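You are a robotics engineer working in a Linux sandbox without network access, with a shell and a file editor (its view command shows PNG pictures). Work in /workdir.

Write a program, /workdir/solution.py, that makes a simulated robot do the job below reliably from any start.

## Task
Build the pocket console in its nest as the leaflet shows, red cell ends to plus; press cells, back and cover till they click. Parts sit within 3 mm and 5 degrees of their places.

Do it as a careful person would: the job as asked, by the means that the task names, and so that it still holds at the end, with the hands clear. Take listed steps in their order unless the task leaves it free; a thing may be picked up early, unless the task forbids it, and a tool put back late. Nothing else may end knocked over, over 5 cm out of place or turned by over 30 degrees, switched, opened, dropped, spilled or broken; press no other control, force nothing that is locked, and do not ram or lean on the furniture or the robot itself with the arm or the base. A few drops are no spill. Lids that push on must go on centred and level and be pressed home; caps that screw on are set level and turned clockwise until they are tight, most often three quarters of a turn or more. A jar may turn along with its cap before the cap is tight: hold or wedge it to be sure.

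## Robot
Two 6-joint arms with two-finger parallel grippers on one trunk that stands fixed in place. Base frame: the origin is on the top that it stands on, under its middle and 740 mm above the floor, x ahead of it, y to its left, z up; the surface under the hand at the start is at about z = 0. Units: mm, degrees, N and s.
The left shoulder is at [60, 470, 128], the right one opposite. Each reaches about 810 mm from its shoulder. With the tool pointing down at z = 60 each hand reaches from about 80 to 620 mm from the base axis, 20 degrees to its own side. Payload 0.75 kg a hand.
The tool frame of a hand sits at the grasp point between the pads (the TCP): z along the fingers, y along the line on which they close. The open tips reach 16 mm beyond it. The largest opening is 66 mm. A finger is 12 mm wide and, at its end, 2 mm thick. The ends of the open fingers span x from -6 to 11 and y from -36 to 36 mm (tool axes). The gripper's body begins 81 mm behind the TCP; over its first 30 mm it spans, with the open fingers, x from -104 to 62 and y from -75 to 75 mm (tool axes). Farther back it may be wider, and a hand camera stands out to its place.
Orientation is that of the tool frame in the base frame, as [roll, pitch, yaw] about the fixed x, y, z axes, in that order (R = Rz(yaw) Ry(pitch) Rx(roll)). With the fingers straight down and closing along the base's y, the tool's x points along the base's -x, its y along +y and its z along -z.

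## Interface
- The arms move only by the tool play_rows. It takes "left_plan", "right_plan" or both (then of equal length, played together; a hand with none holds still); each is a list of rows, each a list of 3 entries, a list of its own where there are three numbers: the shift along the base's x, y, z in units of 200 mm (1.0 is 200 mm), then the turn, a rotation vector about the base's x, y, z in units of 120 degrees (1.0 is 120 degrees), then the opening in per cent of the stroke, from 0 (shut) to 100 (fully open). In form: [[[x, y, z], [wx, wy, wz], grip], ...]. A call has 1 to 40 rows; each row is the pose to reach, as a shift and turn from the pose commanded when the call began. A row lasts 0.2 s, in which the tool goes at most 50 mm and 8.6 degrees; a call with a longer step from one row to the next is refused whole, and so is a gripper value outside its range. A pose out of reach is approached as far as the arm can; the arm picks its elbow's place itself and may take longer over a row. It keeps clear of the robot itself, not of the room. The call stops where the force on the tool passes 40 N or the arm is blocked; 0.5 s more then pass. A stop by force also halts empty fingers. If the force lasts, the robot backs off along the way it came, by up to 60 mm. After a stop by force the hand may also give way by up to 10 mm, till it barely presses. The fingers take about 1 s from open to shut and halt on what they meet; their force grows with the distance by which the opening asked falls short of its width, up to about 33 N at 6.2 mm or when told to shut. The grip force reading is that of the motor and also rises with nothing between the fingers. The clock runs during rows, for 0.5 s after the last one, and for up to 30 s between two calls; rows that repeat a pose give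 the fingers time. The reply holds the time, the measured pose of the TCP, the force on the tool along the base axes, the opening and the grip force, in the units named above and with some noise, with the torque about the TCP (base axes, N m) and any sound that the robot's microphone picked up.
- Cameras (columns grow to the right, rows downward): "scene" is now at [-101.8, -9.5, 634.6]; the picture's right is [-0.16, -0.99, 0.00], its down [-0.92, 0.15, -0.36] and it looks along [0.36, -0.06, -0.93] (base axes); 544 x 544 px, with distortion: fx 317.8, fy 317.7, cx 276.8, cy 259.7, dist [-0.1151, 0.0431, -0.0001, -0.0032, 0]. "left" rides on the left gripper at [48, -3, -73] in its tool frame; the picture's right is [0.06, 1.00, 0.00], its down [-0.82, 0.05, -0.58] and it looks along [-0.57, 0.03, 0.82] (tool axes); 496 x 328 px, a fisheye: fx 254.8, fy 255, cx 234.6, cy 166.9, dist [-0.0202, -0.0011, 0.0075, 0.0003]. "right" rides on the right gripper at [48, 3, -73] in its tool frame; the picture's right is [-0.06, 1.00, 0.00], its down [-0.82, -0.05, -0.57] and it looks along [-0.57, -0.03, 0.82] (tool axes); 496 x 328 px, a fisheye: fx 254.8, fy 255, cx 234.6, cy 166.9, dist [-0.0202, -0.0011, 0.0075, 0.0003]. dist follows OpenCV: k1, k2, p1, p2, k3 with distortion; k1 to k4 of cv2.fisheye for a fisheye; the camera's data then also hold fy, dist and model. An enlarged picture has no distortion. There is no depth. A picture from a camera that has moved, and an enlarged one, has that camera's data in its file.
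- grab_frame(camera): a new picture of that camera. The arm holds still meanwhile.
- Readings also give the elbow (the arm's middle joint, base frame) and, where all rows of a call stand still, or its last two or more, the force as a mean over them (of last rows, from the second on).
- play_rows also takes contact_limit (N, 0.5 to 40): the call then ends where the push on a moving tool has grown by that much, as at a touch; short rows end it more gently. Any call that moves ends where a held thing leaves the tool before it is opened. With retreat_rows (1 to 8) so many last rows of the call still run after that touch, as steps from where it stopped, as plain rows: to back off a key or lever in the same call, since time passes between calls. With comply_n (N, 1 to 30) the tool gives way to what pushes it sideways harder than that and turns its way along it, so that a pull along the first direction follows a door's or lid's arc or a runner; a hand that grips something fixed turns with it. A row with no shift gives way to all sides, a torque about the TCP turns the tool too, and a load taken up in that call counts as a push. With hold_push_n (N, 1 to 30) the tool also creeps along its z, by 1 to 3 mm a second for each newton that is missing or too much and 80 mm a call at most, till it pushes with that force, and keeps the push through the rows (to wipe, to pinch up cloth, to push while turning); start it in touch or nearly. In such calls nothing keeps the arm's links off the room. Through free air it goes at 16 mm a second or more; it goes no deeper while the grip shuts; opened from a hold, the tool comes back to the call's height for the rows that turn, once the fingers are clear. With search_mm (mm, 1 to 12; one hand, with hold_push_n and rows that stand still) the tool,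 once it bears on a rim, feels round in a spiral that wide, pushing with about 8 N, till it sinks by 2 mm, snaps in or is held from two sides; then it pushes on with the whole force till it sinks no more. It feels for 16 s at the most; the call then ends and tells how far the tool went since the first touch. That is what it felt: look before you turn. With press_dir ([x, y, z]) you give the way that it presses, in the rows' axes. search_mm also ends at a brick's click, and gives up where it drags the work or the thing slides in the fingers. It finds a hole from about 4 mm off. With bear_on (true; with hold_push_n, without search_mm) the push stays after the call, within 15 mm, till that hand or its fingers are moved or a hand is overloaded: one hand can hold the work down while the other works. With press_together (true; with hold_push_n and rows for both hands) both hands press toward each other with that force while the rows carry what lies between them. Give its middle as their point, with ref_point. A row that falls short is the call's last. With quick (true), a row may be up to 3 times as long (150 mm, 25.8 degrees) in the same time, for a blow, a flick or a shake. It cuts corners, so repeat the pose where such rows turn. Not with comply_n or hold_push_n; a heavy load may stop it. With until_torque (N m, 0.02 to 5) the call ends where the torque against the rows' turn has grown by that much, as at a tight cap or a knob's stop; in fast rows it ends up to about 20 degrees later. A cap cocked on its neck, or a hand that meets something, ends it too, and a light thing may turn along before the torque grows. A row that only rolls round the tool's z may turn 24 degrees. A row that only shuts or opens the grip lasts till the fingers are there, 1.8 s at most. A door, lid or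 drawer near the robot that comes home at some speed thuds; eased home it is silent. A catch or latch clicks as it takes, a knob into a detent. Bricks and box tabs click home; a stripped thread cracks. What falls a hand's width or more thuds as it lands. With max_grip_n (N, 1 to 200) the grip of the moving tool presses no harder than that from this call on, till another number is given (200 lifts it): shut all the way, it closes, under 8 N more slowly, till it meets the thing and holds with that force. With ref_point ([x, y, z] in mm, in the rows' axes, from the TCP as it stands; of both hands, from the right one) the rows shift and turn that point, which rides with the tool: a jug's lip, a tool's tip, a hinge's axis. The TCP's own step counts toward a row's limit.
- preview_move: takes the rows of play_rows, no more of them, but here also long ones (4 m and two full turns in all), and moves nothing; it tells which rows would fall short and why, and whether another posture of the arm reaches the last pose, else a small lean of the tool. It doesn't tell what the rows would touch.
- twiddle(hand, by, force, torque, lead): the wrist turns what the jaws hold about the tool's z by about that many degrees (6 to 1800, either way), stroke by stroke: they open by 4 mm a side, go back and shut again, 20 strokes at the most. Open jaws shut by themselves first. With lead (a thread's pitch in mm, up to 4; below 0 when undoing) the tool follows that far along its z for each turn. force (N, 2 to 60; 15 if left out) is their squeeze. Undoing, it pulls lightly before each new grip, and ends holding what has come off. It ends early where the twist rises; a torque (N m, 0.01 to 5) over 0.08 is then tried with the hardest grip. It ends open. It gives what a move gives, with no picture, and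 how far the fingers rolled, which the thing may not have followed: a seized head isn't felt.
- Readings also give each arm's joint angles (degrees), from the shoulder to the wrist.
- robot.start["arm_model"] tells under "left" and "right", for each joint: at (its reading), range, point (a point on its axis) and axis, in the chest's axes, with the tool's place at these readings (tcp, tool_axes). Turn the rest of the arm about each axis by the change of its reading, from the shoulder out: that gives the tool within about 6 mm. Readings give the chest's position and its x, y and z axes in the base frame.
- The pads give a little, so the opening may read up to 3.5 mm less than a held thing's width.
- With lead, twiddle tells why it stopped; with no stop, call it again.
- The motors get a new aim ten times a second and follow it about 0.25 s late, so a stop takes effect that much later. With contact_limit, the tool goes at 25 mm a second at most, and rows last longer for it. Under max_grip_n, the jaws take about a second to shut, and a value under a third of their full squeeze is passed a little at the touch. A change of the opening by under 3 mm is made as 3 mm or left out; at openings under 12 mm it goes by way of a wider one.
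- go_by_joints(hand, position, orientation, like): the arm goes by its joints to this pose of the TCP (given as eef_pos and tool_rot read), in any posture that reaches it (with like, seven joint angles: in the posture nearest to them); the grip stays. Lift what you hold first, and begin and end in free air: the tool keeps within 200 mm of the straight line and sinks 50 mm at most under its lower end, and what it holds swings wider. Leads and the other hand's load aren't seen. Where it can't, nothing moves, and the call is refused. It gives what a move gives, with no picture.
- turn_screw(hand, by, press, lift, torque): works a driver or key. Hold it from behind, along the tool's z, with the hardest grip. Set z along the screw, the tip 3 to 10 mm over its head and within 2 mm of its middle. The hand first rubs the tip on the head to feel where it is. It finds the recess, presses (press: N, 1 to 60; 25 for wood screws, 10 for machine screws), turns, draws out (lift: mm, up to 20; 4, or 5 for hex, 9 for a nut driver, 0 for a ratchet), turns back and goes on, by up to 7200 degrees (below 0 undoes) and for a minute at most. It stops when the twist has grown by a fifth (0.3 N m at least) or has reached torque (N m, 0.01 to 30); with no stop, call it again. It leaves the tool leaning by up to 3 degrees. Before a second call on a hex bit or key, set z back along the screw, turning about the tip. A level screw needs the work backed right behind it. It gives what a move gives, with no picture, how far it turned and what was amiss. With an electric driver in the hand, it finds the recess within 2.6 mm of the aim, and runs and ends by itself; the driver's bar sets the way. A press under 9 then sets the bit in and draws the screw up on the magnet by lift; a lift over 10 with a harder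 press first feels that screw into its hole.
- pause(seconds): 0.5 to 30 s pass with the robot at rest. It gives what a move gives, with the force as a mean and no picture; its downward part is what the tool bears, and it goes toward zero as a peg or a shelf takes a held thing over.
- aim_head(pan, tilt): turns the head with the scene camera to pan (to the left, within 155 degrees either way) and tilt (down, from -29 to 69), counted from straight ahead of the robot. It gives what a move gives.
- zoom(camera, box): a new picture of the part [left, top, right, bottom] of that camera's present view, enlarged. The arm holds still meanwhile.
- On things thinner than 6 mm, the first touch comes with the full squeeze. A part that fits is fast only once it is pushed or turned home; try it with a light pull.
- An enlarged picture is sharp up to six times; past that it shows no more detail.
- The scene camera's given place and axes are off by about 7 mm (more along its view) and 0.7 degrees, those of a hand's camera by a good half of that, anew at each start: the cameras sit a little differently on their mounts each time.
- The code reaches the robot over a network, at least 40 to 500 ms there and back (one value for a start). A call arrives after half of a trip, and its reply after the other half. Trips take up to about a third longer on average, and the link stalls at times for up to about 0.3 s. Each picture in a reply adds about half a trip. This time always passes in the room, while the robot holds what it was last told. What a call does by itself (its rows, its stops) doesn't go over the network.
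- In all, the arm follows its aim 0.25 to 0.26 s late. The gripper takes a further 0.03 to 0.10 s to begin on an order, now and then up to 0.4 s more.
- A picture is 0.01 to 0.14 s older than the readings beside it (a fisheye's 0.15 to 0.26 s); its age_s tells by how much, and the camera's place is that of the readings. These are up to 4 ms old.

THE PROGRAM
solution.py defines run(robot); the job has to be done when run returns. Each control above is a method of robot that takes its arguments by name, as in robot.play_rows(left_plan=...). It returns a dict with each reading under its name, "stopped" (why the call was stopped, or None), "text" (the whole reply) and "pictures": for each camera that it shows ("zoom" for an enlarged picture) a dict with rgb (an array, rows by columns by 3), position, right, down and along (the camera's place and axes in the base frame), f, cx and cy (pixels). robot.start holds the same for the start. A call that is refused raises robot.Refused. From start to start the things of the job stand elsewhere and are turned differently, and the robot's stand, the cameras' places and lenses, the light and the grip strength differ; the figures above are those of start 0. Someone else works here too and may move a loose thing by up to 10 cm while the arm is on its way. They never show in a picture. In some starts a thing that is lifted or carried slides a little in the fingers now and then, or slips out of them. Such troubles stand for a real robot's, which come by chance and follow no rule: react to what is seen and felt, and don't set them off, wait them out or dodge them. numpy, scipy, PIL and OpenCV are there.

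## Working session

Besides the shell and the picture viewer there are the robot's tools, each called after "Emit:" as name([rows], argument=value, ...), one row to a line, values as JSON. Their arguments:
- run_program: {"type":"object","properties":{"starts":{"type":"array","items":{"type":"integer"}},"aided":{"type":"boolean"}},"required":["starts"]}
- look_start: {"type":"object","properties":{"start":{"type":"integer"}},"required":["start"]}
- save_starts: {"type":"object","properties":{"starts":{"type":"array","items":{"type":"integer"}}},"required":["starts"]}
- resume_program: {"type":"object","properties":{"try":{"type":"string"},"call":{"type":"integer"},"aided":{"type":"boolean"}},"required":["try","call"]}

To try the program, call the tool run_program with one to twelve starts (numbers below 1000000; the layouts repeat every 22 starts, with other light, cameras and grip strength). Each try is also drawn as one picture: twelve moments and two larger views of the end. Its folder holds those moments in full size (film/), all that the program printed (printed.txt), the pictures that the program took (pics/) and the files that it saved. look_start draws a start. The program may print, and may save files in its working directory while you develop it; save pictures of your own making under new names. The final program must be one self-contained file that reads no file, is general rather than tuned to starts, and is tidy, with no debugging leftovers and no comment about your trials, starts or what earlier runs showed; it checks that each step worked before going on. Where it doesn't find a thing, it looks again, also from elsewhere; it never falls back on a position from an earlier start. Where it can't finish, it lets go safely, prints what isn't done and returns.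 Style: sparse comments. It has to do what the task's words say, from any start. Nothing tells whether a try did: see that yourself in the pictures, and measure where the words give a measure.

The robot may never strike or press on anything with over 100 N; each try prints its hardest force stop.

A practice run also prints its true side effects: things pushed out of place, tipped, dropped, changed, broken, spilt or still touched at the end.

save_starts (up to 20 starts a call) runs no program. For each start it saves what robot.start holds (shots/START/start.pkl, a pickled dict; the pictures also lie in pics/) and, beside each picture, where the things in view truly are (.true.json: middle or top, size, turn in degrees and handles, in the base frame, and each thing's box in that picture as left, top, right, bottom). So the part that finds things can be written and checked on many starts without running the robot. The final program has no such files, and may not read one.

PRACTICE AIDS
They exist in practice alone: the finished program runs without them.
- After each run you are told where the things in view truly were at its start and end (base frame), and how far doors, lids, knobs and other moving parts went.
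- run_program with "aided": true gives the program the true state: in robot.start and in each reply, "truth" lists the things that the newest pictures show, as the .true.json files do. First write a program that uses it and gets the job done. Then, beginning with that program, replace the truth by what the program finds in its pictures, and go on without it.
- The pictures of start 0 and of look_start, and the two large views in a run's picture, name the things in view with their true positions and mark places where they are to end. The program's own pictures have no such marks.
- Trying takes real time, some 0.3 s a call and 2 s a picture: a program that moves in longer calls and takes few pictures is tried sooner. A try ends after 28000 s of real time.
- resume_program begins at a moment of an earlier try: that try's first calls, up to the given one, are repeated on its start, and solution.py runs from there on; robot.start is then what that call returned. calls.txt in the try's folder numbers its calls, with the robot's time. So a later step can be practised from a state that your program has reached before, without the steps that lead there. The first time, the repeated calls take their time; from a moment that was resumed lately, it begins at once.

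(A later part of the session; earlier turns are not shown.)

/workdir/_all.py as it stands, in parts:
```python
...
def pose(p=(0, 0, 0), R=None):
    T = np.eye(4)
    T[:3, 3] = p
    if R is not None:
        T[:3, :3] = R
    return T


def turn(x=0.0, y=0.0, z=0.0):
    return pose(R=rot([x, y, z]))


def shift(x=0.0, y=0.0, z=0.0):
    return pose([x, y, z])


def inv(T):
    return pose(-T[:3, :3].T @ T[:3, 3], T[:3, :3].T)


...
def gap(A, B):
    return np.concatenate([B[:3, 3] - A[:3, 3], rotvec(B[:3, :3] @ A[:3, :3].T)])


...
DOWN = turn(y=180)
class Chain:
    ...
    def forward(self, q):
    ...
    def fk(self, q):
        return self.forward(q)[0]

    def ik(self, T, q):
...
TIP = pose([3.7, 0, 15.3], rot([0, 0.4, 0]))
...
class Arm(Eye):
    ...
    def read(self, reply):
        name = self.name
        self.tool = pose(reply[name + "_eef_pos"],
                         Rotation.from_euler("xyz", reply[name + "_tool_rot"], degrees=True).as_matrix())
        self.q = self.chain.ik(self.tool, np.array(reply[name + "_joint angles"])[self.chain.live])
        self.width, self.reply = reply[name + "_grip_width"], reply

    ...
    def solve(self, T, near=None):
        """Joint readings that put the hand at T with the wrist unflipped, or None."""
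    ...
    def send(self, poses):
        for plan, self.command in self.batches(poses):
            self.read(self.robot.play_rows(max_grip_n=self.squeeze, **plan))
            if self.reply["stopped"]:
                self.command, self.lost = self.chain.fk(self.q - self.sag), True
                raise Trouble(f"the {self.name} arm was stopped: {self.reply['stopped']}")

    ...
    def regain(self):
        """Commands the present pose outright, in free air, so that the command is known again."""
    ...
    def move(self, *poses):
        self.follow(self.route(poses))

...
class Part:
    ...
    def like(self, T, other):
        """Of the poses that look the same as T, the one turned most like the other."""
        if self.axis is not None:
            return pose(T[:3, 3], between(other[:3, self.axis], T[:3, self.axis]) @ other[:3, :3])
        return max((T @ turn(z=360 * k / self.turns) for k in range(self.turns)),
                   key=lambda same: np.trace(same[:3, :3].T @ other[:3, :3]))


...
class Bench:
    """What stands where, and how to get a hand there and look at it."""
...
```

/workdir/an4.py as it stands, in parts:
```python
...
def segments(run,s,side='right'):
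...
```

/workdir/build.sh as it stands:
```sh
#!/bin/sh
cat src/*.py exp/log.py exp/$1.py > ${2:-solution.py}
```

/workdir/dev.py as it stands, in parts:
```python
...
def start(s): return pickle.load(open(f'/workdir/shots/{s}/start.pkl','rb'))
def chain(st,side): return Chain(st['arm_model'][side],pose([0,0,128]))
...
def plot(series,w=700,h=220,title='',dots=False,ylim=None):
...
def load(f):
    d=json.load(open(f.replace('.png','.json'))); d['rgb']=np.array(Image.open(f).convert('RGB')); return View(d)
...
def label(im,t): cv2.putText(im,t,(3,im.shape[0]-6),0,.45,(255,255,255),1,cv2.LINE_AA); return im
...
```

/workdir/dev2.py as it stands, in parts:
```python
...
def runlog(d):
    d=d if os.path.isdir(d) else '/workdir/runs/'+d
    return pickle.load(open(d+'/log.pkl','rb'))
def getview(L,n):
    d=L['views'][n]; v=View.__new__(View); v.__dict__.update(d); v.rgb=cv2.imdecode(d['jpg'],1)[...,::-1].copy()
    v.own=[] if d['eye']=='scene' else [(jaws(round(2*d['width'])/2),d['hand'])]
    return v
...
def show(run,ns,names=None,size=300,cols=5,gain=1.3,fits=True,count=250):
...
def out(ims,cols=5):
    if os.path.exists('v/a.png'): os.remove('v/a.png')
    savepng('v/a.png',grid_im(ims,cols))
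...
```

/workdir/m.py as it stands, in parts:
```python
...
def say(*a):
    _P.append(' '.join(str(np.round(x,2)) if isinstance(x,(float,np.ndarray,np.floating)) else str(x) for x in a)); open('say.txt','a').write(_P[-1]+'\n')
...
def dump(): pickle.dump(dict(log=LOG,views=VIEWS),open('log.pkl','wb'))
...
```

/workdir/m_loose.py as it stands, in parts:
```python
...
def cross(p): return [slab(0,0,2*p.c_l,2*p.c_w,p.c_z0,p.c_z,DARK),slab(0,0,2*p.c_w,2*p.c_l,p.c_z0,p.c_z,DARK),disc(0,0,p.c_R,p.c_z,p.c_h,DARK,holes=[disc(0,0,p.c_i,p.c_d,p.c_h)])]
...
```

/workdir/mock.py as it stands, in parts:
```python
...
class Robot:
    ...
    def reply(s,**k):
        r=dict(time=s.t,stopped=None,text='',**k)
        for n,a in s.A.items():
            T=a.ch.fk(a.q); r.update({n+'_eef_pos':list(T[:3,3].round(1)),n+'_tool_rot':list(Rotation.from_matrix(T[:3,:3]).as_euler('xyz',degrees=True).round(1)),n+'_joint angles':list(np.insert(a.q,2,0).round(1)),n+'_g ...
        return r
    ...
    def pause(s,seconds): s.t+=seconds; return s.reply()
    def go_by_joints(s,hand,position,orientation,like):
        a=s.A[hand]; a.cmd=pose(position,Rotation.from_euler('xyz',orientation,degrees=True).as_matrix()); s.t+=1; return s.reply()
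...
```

```bash
cd /workdir && python - <<'E'
from dev2 import *
L=pickle.load(open('runs/014_start17/log.pkl','rb')); ch=chain(start(17),'right')
print([ (k) for k in L[-1].keys()])
def Q(l):
    o=l['o'] if 'o' in l else l
    T=pose(o['right_eef_pos'],Rotation.from_euler('xyz',o['right_tool_rot'],degrees=True).as_matrix()); return ch.ik(T,np.array(o['right_joint angles'])[ch.live]),T,np.array(o['right_joint angles'])[ch.live]
p=None
for l in L:
    if 'tag' not in l: continue
    q,T,qr=Q(l)
    if l['tag']=='pause' or p is None: p=q; P=T
    if l['tag'] in('yaw.17','j2','j1','j4') or (l['tag']=='yaw.04' and l['n']%2==0): print(l['tag'],(q-p).round(2),(T@TIP)[:3,3]-(P@TIP)[:3,3])
E
```

```text
['n', 'name', 'kw', 'cmd', 'out', 'tool', 'pics', 'tag']Traceback (most recent call last):
  File "<stdin>", line 10, in <module>
  File "<stdin>", line 6, in Q
KeyError: 'right_eef_pos'
```

```bash
cd /workdir && python - <<'E'
from dev2 import *
L=pickle.load(open('runs/014_start17/log.pkl','rb')); ch=chain(start(17),'right')
def Q(l):
    o=l['out']
    T=pose(o['right_eef_pos'],Rotation.from_euler('xyz',o['right_tool_rot'],degrees=True).as_matrix()); return ch.ik(T,np.array(o['right_joint angles'])[ch.live]),T,np.array(o['right_joint angles'])[ch.live]
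p=None
for l in L:
    if 'tag' not in l: continue
    q,T,qr=Q(l)
    if l['tag']=='pause' or p is None: p=q; P=T
    if l['tag'] in('yaw.17','j2','j1','j4') or (l['tag']=='yaw.04' and l['n']%2==0): print(l['tag'],(q-p).round(2),(T@TIP)[:3,3]-(P@TIP)[:3,3])
E
```

```text
yaw.04 [-0.    0.01  0.01  0.   -0.02 -0.  ] [ 0.   0.  -0.1]
yaw.04 [-0.    0.02  0.03  0.   -0.05 -0.  ] [ 0.   0.  -0.3]
yaw.04 [-0.04  0.04  0.02  0.1  -0.03 -0.07] [-0.03  0.   -0.39]
yaw.04 [ 0.01  0.13 -0.11  0.07  0.1  -0.01] [-0.33  0.17 -0.49]
yaw.04 [ 0.01  0.14 -0.08  0.07  0.07 -0.01] [-0.33  0.17 -0.69]
yaw.04 [ 0.01  0.15 -0.06  0.07  0.03 -0.01] [-0.33  0.17 -0.89]
yaw.04 [ 0.05  0.14 -0.06  0.07  0.36 -0.37] [-0.95 -0.93 -0.79]
yaw.04 [ 0.04  0.18 -0.14  0.07  0.4  -0.38] [-0.85 -0.73 -0.69]
yaw.17 [ 0.06  0.22 -0.22  0.1   0.34 -0.77] [-0.85 -0.13 -0.69]
yaw.17 [ 0.06  0.24 -0.19  0.1   0.3  -0.77] [-0.85 -0.13 -0.89]
yaw.17 [ 0.05  0.22 -0.15  0.1   0.28 -0.78] [-0.85 -0.23 -0.99]
yaw.17 [ 0.04  0.25 -0.17 -0.1   0.2  -0.83] [ 0.   -0.14 -1.2 ]
yaw.17 [ 0.02  0.27 -0.18 -0.01  0.22 -1.28] [-0.12 -0.17 -1.29]
yaw.17 [ 0.01  0.26 -0.14 -0.01  0.19 -1.29] [-0.12 -0.27 -1.39]
yaw.17 [ 0.04  0.28 -0.13 -0.02  0.16 -1.65] [-0.32 -0.19 -1.59]
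yaw.17 [ 0.04  0.27 -0.09 -0.02  0.14 -1.66] [-0.32 -0.29 -1.69]
yaw.17 [ 0.02  0.24 -0.04  0.07  0.15 -2.1 ] [-0.54 -0.52 -1.69]
yaw.17 [ 0.03  0.24 -0.02  0.07  0.13 -2.09] [-0.64 -0.52 -1.79]
j2 [ 0.03  0.03  0.33 -0.08  0.23  0.05] [-0.73 -2.56 -1.89]
j2 [ 0.06  0.08 -0.03  0.   -0.05  0.16] [-0.4   0.41 -0.5 ]
j2 [0.01 0.05 0.1  0.11 0.19 0.08] [-0.85 -1.07 -0.88]
j2 [ 0.03  0.02 -0.3   0.03  0.18  0.12] [-0.1   0.93  1.3 ]
j2 [0.03 0.03 0.49 0.05 0.02 0.11] [-1.15 -2.43 -2.58]
j2 [0.03 0.04 0.3  0.11 0.   0.09] [-1.05 -1.37 -1.78]
j2 [0.05 0.07 0.57 0.12 0.01 0.11] [-1.68 -2.75 -3.38]
j2 [ 0.03  0.04  0.06  0.1  -0.07  0.1 ] [-0.63  0.11 -0.59]
j4 [-0.01 -0.01  0.    0.07  0.14 -0.03] [-0.33 -0.43  0.11]
j4 [-0.02 -0.04  0.   -0.03  0.13 -0.01] [ 0.1  -0.53  0.3 ]
j4 [-0.    0.04 -0.06 -0.06  0.21  0.01] [ 0.1  -0.55  0.  ]
j4 [-0.01  0.05 -0.12 -0.16  0.23 -0.06] [ 0.53 -0.46  0.19]
j4 [-0.    0.1  -0.23 -0.11  0.52  0.23] [ 0.2  -0.89  0.4 ]
j4 [-0.02  0.05 -0.24  0.11  0.53  0.15] [-0.45 -0.67  0.82]
j4 [-0.05  0.05 -0.25 -0.12  0.59  0.08] [ 0.5 -1.1  0.9]
j4 [-0.05  0.04 -0.25  0.01  0.53  0.04] [ 0.17 -0.77  1.01]
j1 [ 0.04  0.47 -0.04 -0.14  0.06  0.17] [ 0.1  -0.43 -3.5 ]
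j1 [ 0.11  0.43  0.03 -0.25 -0.32  0.38] [ 0.25  0.66 -3.61]
j1 [ 0.11  0.4   0.12 -0.12 -0.14  0.04] [-0.6  -0.31 -3.8 ]
j1 [ 0.11  0.38  0.15 -0.11 -0.15  0.14] [-0.6  -0.41 -3.8 ]
j1 [ 0.08  0.38  0.17 -0.12 -0.17  0.01] [-0.4  -0.51 -3.9 ]
j1 [ 0.11  0.37  0.24 -0.19 -0.36  0.06] [-0.27 -0.19 -4.2 ]
j1 [ 0.08  0.43  0.25 -0.15 -0.2   0.12] [-0.4  -0.83 -4.7 ]
j1 [ 0.07  0.38  0.31 -0.11 -0.31  0.2 ] [-0.4 -0.7 -4.6]
```

```bash
cd /workdir && cat > exp/e12.py <<'E'
def run(robot):
    S=[]
    try:
        b=Bench(robot); a=b.right
        a.move(shift(205,-300,200)@DOWN); b.left.move(shift(205,330,200)@DOWN)
        a.move(shift(190,-30,110)@turn(z=31.3)@turn(y=7.1)@DOWN); a.regain()
        def note(tag): S.append(dict(tag=tag,t=a.reply['time'],q=a.q.copy(),raw=np.array(a.reply['right_joint angles'])[a.chain.live],c=a.chain.ik(a.command,a.q),cmd=a.command.copy(),tool=a.tool,f=a.reply['right_ft_force'],m=a.reply['right_ft_torque']))
        def go(tag,*P): a.send(list(P)); note(tag)
        robot.pause(seconds=10)
        for i in range(60): go('A',a.command@turn(z=-.06))
        for i in range(60): T=a.command@turn(z=-.06); go('B',shift(z=1.2)@T,T)
        for i in range(60): go('C',shift(x=.08)@a.command)
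        T=a.command
        for i in range(24): go('D',T@turn(z=(-1)**i*(1+i%3)),T@turn(z=(-1)**i*(1+i%3)),T)
        for i in range(50):
            T=T@turn(z=-.06); like=np.insert(a.q,2,0)
            a.read(robot.go_by_joints(hand='right',position=T[:3,3].tolist(),like=like.tolist(),orientation=Rotation.from_matrix(T[:3,:3]).as_euler('xyz',True).tolist())); a.command=T; note('E')
        q=a.chain.ik(T,a.q)
        for i in range(60): q[4]+=.05; go('F',a.chain.fk(q))
        for i in range(60): q[1]+=.04; go('G',a.chain.fk(q))
    except Exception: say(traceback.format_exc()[-900:])
    finally: pickle.dump(S,open('s.pkl','wb'))
E
./build.sh e12
```

```text
(no output)
```

Emit:
run_program(starts=[0], aided=true)

```text
start 0: the program ran to its end; ended at 446 s after 381 calls; force stops 0; side effects: none; picture: runs/017_start0/film.png
truly, at the start (base frame, mm): screen module middle [192.0, -219.0, 14.0], turned -90.0 degrees; small speaker middle [95.0, -337.0, 8.0], turned 138.0 degrees; cross keycap middle [139.0, -371.0, 8.0], turned -45.0 degrees; round orange keycap middle [59.0, -238.0, 10.0], turned 62.0 degrees; round teal keycap middle [86.0, -182.0, 10.0], turned -112.0 degrees; shoulder keycap middle [90.0, -231.0, 15.0], turned -90.0 degrees; shoulder keycap middle [90.0, -295.0, 15.0], turned -90.0 degrees; round contact pad middle [194.0, -325.0, 13.0], turned -90.0 degrees; oval contact pad middle [138.0, -323.0, 13.0], turned -90.0 degrees; console main board middle [145.0, 195.0, 20.0], turned -94.0 degrees; small cell middle [84.0, 153.0, 14.0], turned -94.0 degrees; small cell middle [52.0, 155.0, 14.0], turned -94.0 degrees; console back middle [219.0, 190.0, 12.0], turned -94.0 degrees; battery cover middle [75.0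, 246.0, 15.0], turned -94.0 degrees; pocket console leaflet middle [428.0, 59.0, 133.0], turned -94.0 degrees; console face middle [170.0, -30.0, 29.0], turned -90.0 degrees
truly, at the end (base frame, mm): screen module middle [192.0, -219.0, 14.0], turned -90.0 degrees; small speaker middle [95.0, -337.0, 8.0], turned 138.0 degrees; cross keycap middle [139.0, -371.0, 8.0], turned -45.0 degrees; round orange keycap middle [59.0, -238.0, 10.0], turned 62.0 degrees; round teal keycap middle [86.0, -182.0, 10.0], turned -112.0 degrees; shoulder keycap middle [90.0, -231.0, 15.0], turned -90.0 degrees; shoulder keycap middle [90.0, -295.0, 15.0], turned -90.0 degrees; round contact pad middle [194.0, -325.0, 13.0], turned -90.0 degrees; oval contact pad middle [138.0, -323.0, 13.0], turned -90.0 degrees; console main board middle [145.0, 195.0, 20.0], turned -94.0 degrees; small cell middle [84.0, 153.0, 14.0], turned -94.0 degrees; small cell middle [52.0, 155.0, 14.0], turned -94.0 degrees; console back middle [219.0, 190.0, 12.0], turned -94.0 degrees; battery cover middle [75.0, 246.0, 15.0], turned -94.0 degrees; console face middle [170.0, -30.0, 29.0], turned -90.0 degrees; assembly nest middle [170.0, -30.0, 13.0], turned -90.0 degrees
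```

```bash
cd /workdir && cat runs/017_start0/say.txt 2>/dev/null | head; python - <<'E'
from dev2 import *
S=pickle.load(open('runs/017_start0/s.pkl','rb')); ims=[]
for tag in 'ABCDEFG':
    R=[s for s in S if s['tag']==tag]
    if not R: continue
    q=np.array([s['q'] for s in R]); c=np.array([s['c'] for s in R]); e=q-c
    d=np.array([gap(s['cmd'],s['tool']) for s in R])
    ims.append(plot([e[:,j]-(e[:,j].mean() if j==1 else 0) for j in range(6)],750,190,tag+' q-cmd: red0 blue1 green2 brown3 purple4 cyan5'))
    ims.append(plot([d[:,j]-d[:,j].mean() for j in range(3)],750,190,tag+' xyz'))
out(ims,2)
E
```

```text
(no output)
```

View /workdir/v/a.png

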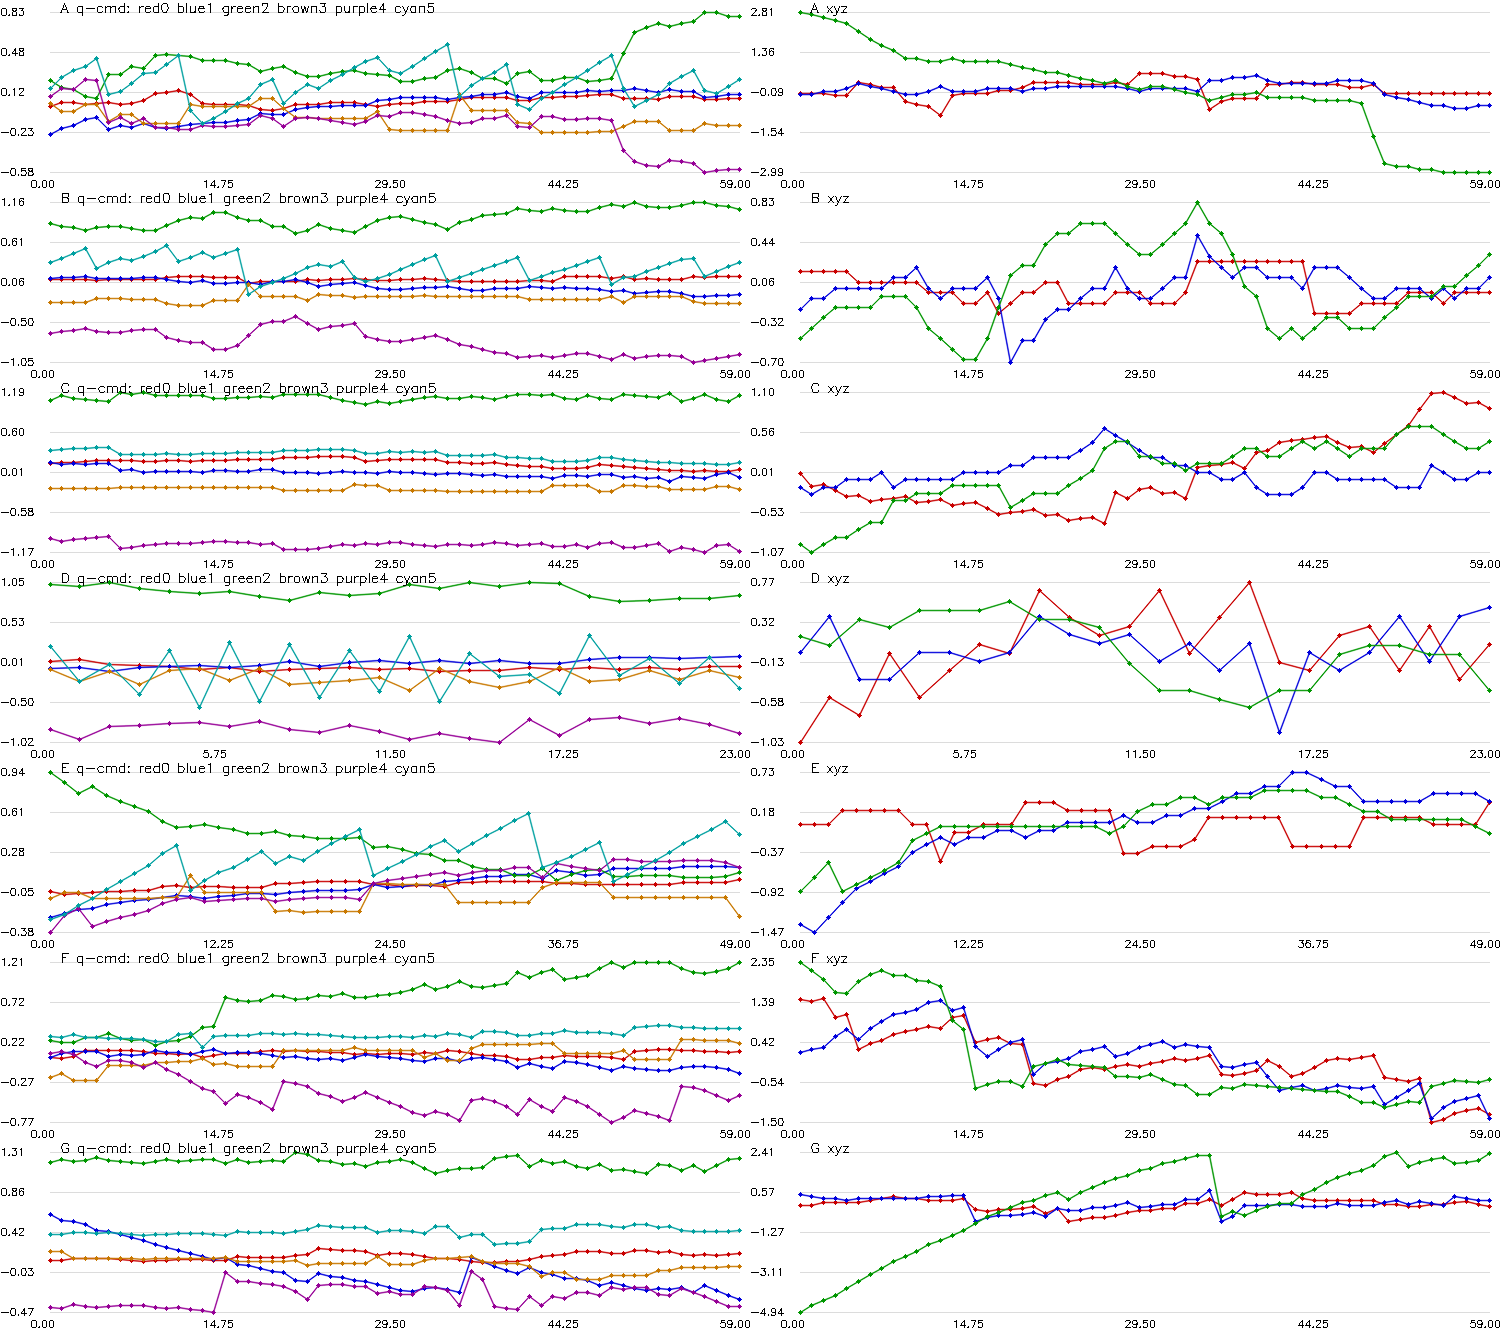

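```bash
cd /workdir && cat > an6.py <<'E'
from an4 import *
SS={s:segments(f'016_start{s}',s) for s in (0,2,7,17)}
# offsets by segment against reach
from scipy.optimize import least_squares
rows=[]
for s,S in SS.items():
    for g in S:
        q=np.array([l['q'] for l in g]); c=np.array([l['qc'] for l in g]); x=c[1:]-q[:-1]; d=np.diff(q,axis=0); r=np.hypot(*(g[0]['T'][:2,3]-[60,-470]))
        e=[]
        for j in (1,2,4,0):
            for sg in (1,-1):
                m=sg*d[:,j]>(.2 if j else .12); e.append(np.median((x-d)[m,j]) if m.any() else np.nan)
        rows.append([s,r]+e)
rows=np.array(rows); ims=[]
for k,n in enumerate(('s+','s-','e+','e-','w+','w-','0+','0-')):
    ser=[(rows[m,1],rows[m,2+k]) for s in SS for m in [(rows[:,0]==s)&np.isfinite(rows[:,2+k])] if m.any()]
    if ser: ims.append(plot(ser,370,220,n,True))
out(ims,4)
S=pickle.load(open('runs/017_start0/s.pkl','rb')); R=[s for s in S if s['tag']=='C']
print('ik',np.diff([s['q'] for s in R],axis=0).std(0),'raw',np.diff([s['raw'] for s in R],axis=0).std(0)); print(np.array([s['raw'] for s in R[:8]])[:,[1,2,4]].T); print(np.array([s['q'] for s in R[:8]])[:,[1,2,4]].T)
E
python an6.py
```

```text
ik [0.02 0.03 0.04 0.03 0.04 0.02] raw [0.03 0.01 0.05 0.01 0.03 0.03]
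[[26.1 26.1 26.1 26.1 26.1 26.1 26.1 26.1]
 [75.1 75.1 75.1 75.1 75.1 75.1 75.  75. ]
 [84.2 84.2 84.2 84.2 84.2 84.2 84.2 84.2]]
[[26.09 26.06 26.09 26.08 26.1  26.1  26.01 26.03]
 [75.06 75.11 75.06 75.04 75.01 74.99 75.12 75.08]
 [84.22 84.19 84.22 84.24 84.25 84.27 84.11 84.12]]
```

View /workdir/v/a.png

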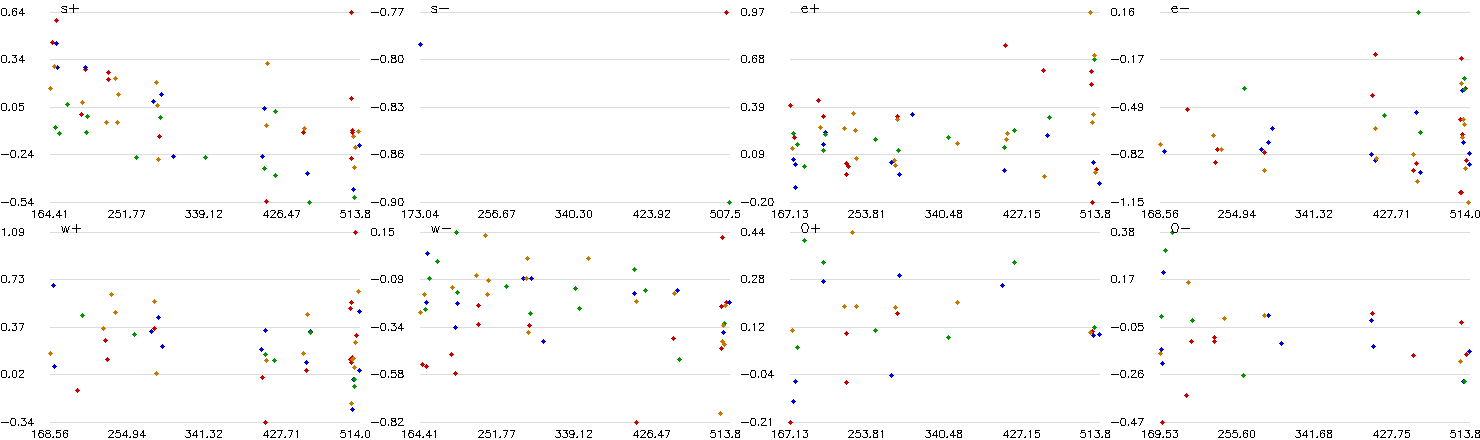

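```bash
cd /workdir && cat > an7.py <<'E'
from an4 import *
import itertools
SS={s:segments(f'016_start{s}',s) for s in (0,2,7,17)}; CH={s:chain(start(s),'right') for s in SS}
def slopes(ch,q):
    tool,J=ch.forward(q); J[:3]+=np.radians(np.cross(J[3:].T,tool[:3,:3]@TIP[:3,3]).T); return J
DATA=[]
for s,S in SS.items():
    for g in S:
        if g[-1]['T'][2,3]>g[0]['T'][2,3]+2: continue
        DATA.append((np.hypot(*(g[0]['T'][:2,3]-[60,-470])),slopes(CH[s],g[0]['q']),np.linalg.inv(CH[s].forward(g[0]['q'])[1]),np.array([l['q'] for l in g]),np.array([l['qc'] for l in g])))
def evaluate(P,verbose=False):
    rng=np.random.default_rng(0); E=[]; N=400
    for r,J,Ji,q,c in DATA:
        mid=np.array([0,P['s0']-P['s1']*r-1,P['em'],0,0.02,0])+rng.normal(size=(N,6))*np.array([.5,1.5,1,.6,1,1])*P['own']+rng.normal(size=(N,3))*P['phi']@Ji[:,3:].T
        band=np.array([P['b0'],1,P['b2'],P['b3'],P['b4'],.15])*(1+rng.normal(size=(N,6))*np.array([.2,0,.15,.2,.25,.2]))
        X=np.c_[mid,band]; creep=np.array([P['c0'],P['c1'],P['c2'],P['c3'],P['c4'],.2])
        for k in range(len(q)-1):
            lag=c[k+1]-q[k]; size=min(1,.3+np.linalg.norm(J[:3]@(c[k+1]-c[k]))/P['sz'])
            X[:,:6]+=rng.normal(size=(N,3))*P['jit']*size@Ji[:,3:].T+rng.normal(size=(N,6))*P['walk']
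            x=lag-X[:,:6]; ins=np.clip(x,-X[:,6:],X[:,6:]); G=creep*ins+P['beta']*(x-ins); d=q[k+1]-q[k]
            E.append(np.r_[J[:3]@(d-G.mean(0)),J[:3]@d,k])
            G=G+rng.normal(size=(N,6))*P['n']+rng.normal(size=(N,3))*P['nphi']@Ji[:,3:].T; a=X-X.mean(0); b=G-G.mean(0)
            X=X+(d-G)@np.linalg.solve(b.T@b,b.T@a)
    E=np.array(E); lat=np.linalg.norm(E[:,:2],axis=1)
    if verbose:
        small=np.linalg.norm(E[:,3:6],axis=1)<1.2
        for n,m in (('first',E[:,6]==0),('later',E[:,6]>1),('small',(E[:,6]>1)&small)): print(n,m.sum(),'lat 50/90',np.percentile(lat[m],[50,90]),'z',np.percentile(abs(E[m,2]),[50,90]),'move',np.percentile(np.linalg.norm(E[m,3:5],axis=1),[50,90]))
    return np.mean(np.minimum(lat,1))+.5*np.mean(np.minimum(abs(E[:,2]),1.5))
P=dict(s0=.5,s1=.0015,em=-.3,own=.1,phi=.13,b0=.2,b2=.5,b3=.1,b4=.25,c0=.12,c1=.03,c2=.1,c3=.3,c4=.12,jit=.05,walk=.02,beta=.95,n=.025,nphi=.025,sz=3.)
best=evaluate(P,True); print(best)
for rnd in range(3):
    for k in P:
        for f in ((1.4,.7) if k not in('beta','b2','s0','em') else (1.05,.95) if k=='beta' else (1.15,.87)):
            Q=dict(P); Q[k]*=f; e=evaluate(Q)
            if e<best-.0005: best,P=e,Q; break
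print({k:round(v,4) for k,v in P.items()}); print(evaluate(P,True))
E
time python an7.py
```

```text
first 57 lat 50/90 [0.66 1.42] z [0.73 1.52] move [2.27 4.27]
later 480 lat 50/90 [0.34 0.98] z [0.26 0.84] move [0.51 2.02]
small 255 lat 50/90 [0.26 0.76] z [0.19 0.63] move [0.28 0.66]
0.6752841065875759
{'s0': 0.5, 's1': 0.0015, 'em': -0.3, 'own': 0.07, 'phi': 0.13, 'b0': 0.28, 'b2': 0.5, 'b3': 0.14, 'b4': 0.25, 'c0': 0.084, 'c1': 0.03, 'c2': 0.1, 'c3': 0.21, 'c4': 0.12, 'jit': 0.07, 'walk': 0.0392, 'beta': 0.9975, 'n': 0.035, 'nphi': 0.035, 'sz': 3.0}
first 57 lat 50/90 [0.66 1.62] z [0.69 1.64] move [2.27 4.27]
later 480 lat 50/90 [0.32 0.95] z [0.27 0.78] move [0.51 2.02]
small 255 lat 50/90 [0.24 0.66] z [0.2  0.62] move [0.28 0.66]
0.6504511732107369
real	0m16.204s
user	0m16.324s
sys	0m0.064s
```

```bash
cd /workdir && for s in 2 7 17; do echo == $s; grep -E "measure.*None|choose_grasp right (speaker|teal|orange|cross)|resting|in hand" runs/016_start$s/say.txt | grep -vE "shoulder" | cut -c1-120 | awk '!/in hand/ || /[0-9][0-9]\.[0-9]+ .*\]/'; done
```

```text
== 2
  89+0  #32   choose_grasp right speaker [0] -> (grip18/1.5 <1.2 0.3 1.5 l90> 22)
  96+0  #34   measure right speaker [0] -> None
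 154+0  #42   choose_grasp right orange key [0] -> (grip12.6/9.4 <0.1 0.2 8.0 l170> 21)
 243+0  #50   choose_grasp right cross key [0] -> (grip25/9.3 <0.0 0.0 7.7 l180> 33)
== 7
 173+0  #46   choose_grasp right orange key [0] -> (grip12.6/9.4 <0.0 0.0 8.0 l180> 21)
 210+0  #51   measure right orange key [0] -> None
 218+0  #51   choose_grasp right cross key [0] -> (grip25/9.3 <0.0 0.0 7.7 l180> 33)
 243+0  #54  measure right cross key [0] -> None
== 17
 172+0  #40   choose_grasp right teal key [0] -> (grip12.6/9.4 <1.2 -0.0 8.7 l120> 21)
 200+0  #43   resting right teal key [0] -> <165.6 -256.9 5.6 l22>
 248+0  #50   choose_grasp right teal key [0] -> (grip12.6/9.4 <0.0 0.0 8.0 l180> 21)
 288+0  #55   measure right teal key [0] -> None
 297+0  #55   choose_grasp right orange key [0] -> (grip12.6/9.4 <1.0 0.3 8.4 l135> 21)
 326+0  #58   resting right orange key [0] -> <167.3 -263.5 4.1 l0>
 372+0  #65   choose_grasp right orange key [0] -> (grip12.6/9.4 <0.1 0.2 8.0 l170> 21)
 463+0  #73   choose_grasp right cross key [0] -> (grip25/9.3 <0.0 0.0 7.7 l180> 33)
 560+0  #81   measure right cross key [0] -> None
 782+0  #100 measure right round pad [0] -> None
```

```bash
cd /workdir && python - <<'E'
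from dev2 import *
out(show('016_start2',[16,18,20,34,52],fits=True)+show('016_start7',[16,18,20,49,51])+show('016_start7',[53,54])+show('016_start17',[43,55,81]))
E
```

```text
(no output)
```

View /workdir/v/a.png

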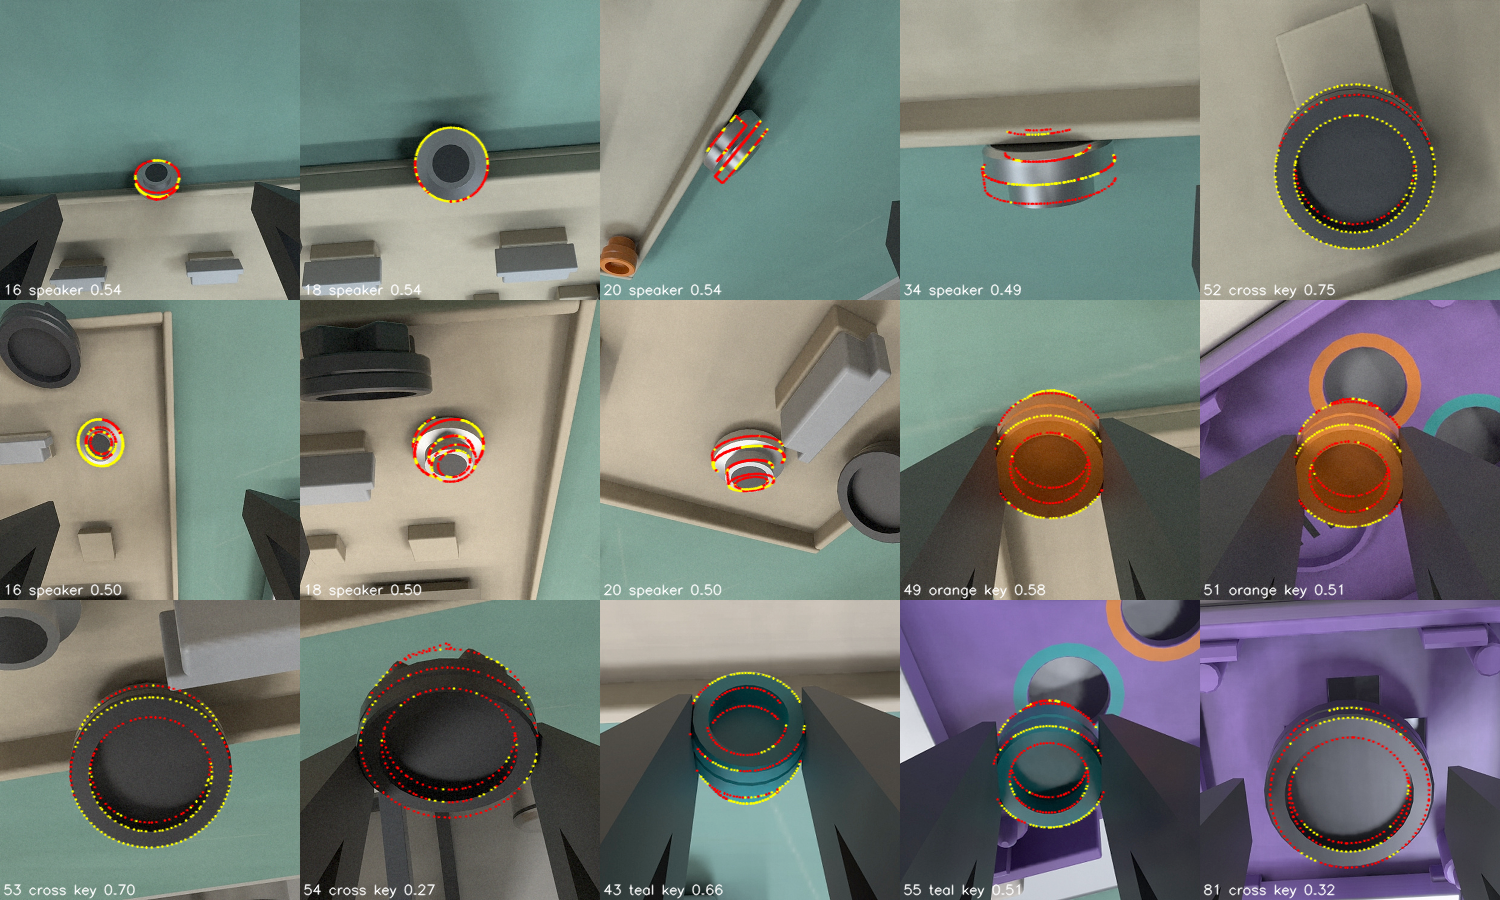

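```bash
cd /workdir && cat >> dev2.py <<'E'
def crop(v,c,r,size=300,gain=1.4):
    c=np.array(c,float); k=size/(2*r); M=np.array([[k,0,size/2-k*c[0]],[0,k,size/2-k*c[1]]]); im=cv2.warpAffine(v.rgb,M,(size,size),flags=cv2.INTER_CUBIC)
    return np.clip(255*(im/255.)**(1/gain),0,255).astype(np.uint8)
E
python - <<'E'
from dev2 import *
ims=[]
for run,n,c,r,g in (('2',20,(.46,.48),.16,1.2),('2',34,(.5,.55),.3,1.2),('7',18,(.5,.5),.16,1),('7',20,(.5,.53),.16,1),('0',24,(.5,.55),.14,1.4),('0',18,(.5,.52),.16,1.8),('7',18,(.2,.2),.26,2.2),('7',54,(.5,.45),.36,2.2),('17',18,(.5,.5),.2,1.8),('17',24,(.5,.5),.2,1.4),('17',26,(.5,.5),.2,1.4),('17',30,(.5,.5),.26,2.2)):
    v=getview(runlog('016_start'+run),n); ims.append(label(crop(v,np.array(c)*v.size,r*v.size[0],370,g),f'{run} {n} {v.size}'))
out(ims,4)
E
```

```text
(no output)
```

View /workdir/v/a.png

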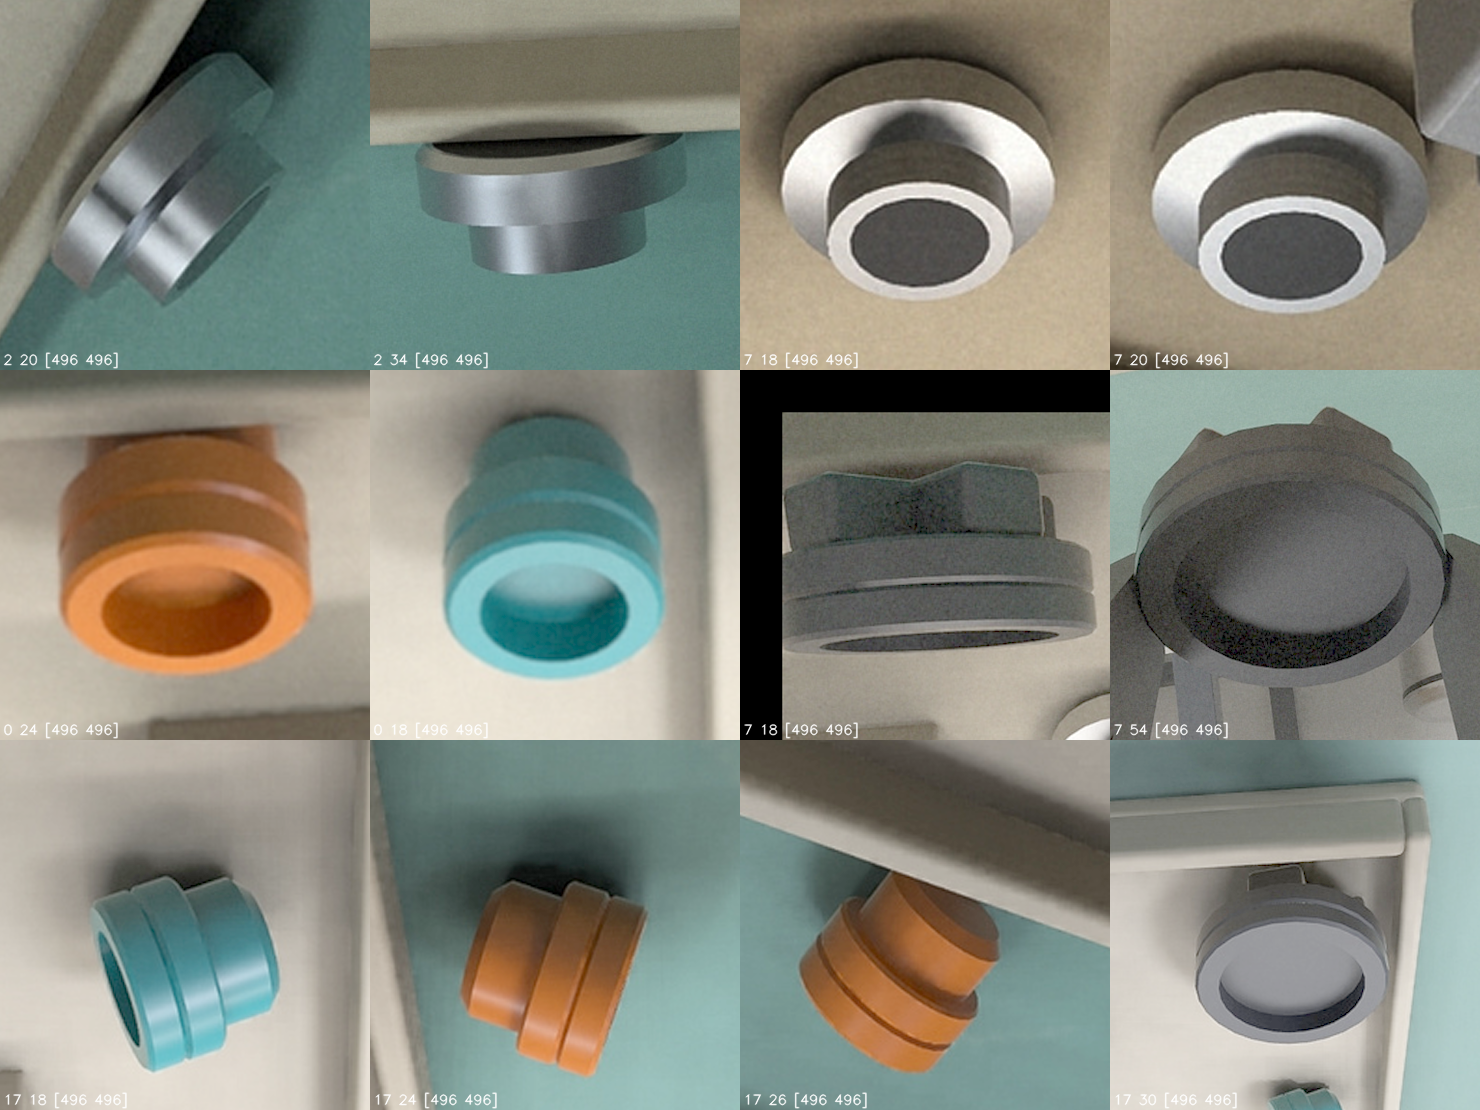

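```bash
cd /workdir && grep -n "^def " ba.py; sed -n '/^def bundle2/,/^def [a-z]*[^2](/p' ba.py | head -60
```

```text
6:def bundle(views,build,P,poses,fixed=(),others=lambda i:[(GROUND,np.eye(4))],reaches=(1.0,.6,.4,.3,.25),pose_sd=(5,5,5,3,3,3),sd=1.5,count=900,shared=False,quiet=False):
35:def bundle2(obs,build,P,poses,fixed=(),reaches=(1.0,.6,.4,.3,.25),pose_sd=(5,5,5,3,3,3),sd=1.5,count=700,quiet=False,sds={}):
68:def width_at(run,n,side):
73:def jaws(w):
84:def hand_cam(run,side):
89:def groups(run,side,tag):
97:def search(v,sh,T,others,reach=35,turns=(-6,-3,0,3,6)):
def bundle2(obs,build,P,poses,fixed=(),reaches=(1.0,.6,.4,.3,.25),pose_sd=(5,5,5,3,3,3),sd=1.5,count=700,quiet=False,sds={}):
    """obs: list of (view,key,group,others); build(p,key); poses[group] = model pose in the views' frame"""
    names=[k for k in P if k not in fixed]; P0=dict(P); n=len(names); groups=list(poses); m=len(groups); poses0=dict(poses)
    for reach in reaches:
        SH={}
        for key in set(o[1] for o in obs):
            sh=build(NS(**P),key); dE=[]
            for k in names:
                Q=dict(P); Q[k]+=.01; e=build(NS(**Q),key).edges; dE.append((e[:,:2]-sh.edges[:,:2])/.01 if e.shape==sh.edges.shape else 0*sh.edges[:,:2])
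            SH[key]=sh,dE
        Js=[];rs=[];ws=[];ss=[]
        for v,key,grp,others in obs:
            sh,dE=SH[key]; T=poses[grp]; t=Trace(v,sh,T,others(T) if callable(others) else others,count)
            if len(t.points)<10: continue
            span=max(2.5,reach*scale(v,apply(T,t.points.mean(0)))); t.match(T,span); r=t.misses(T); J=np.zeros((len(r),n+6*m)); pts=t.points.copy()
            for k in range(n):
                e=dE[k][t.edge]; d=e[:,0]+(e[:,1]-e[:,0])*t.part[:,None]
                if d.any(): t.points=pts+.01*d; J[:,k]=(t.misses(T)-r)/.01
            t.points=pts
            for k in range(6): J[:,n+6*groups.index(grp)+k]=(t.misses(nudge(T,.01*np.eye(6)[k]))-r)/.01
            Js.append(J);rs.append(r);ws.append(t.weight*t.strength);ss.append(np.full(len(r),span))
        J,r,w,s=np.vstack(Js),np.concatenate(rs),np.concatenate(ws),np.concatenate(ss)
        psd=np.concatenate([pose_sd(g) if callable(pose_sd) else pose_sd for g in groups])
        K=np.r_[[1/sds.get(k,sd)**2 for k in names],1/np.square(psd)]*4; off=np.r_[[P[k]-P0[k] for k in names],np.concatenate([gap(poses0[g],poses[g]) for g in groups])]; d=np.zeros(len(K))
        for soft in (1,.6,.4,.3,.3):
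            ww=w/(1+((r+J@d)/(soft*s))**2)**2/np.maximum(1,s/5)**2; H=J.T@(J*ww[:,None])+np.diag(K); d=-np.linalg.solve(H,J.T@(ww*r)+K*off)
        for k,x in zip(names,d): P[k]+=x
        for j,g in enumerate(groups): poses[g]=nudge(poses[g],d[n+6*j:n+6*j+6])
    sig=np.sqrt(np.diag(np.linalg.inv(H)))
    if not quiet:
        print('inliers',round(float(np.mean(np.abs(r+J@d)[w>.1]<1)),2),'strong',round(float(np.mean(w>.1)),2))
        print(', '.join(f'{k}={P[k]:.2f}'+('' if x<.08 else f'(±{x:.2f})') for k,x in zip(names,sig)))
    return P,poses
def width_at(run,n,side):
    L=pickle.load(open(f'/workdir/runs/{run}/log.pkl','rb')) if isinstance(run,str) else run
    return [l['out'][side+'_grip_width'] for l in L if l['n']<=n and side+'_grip_width' in l['out']][-1]
from functools import lru_cache
@lru_cache(maxsize=200)
def jaws(w):
```

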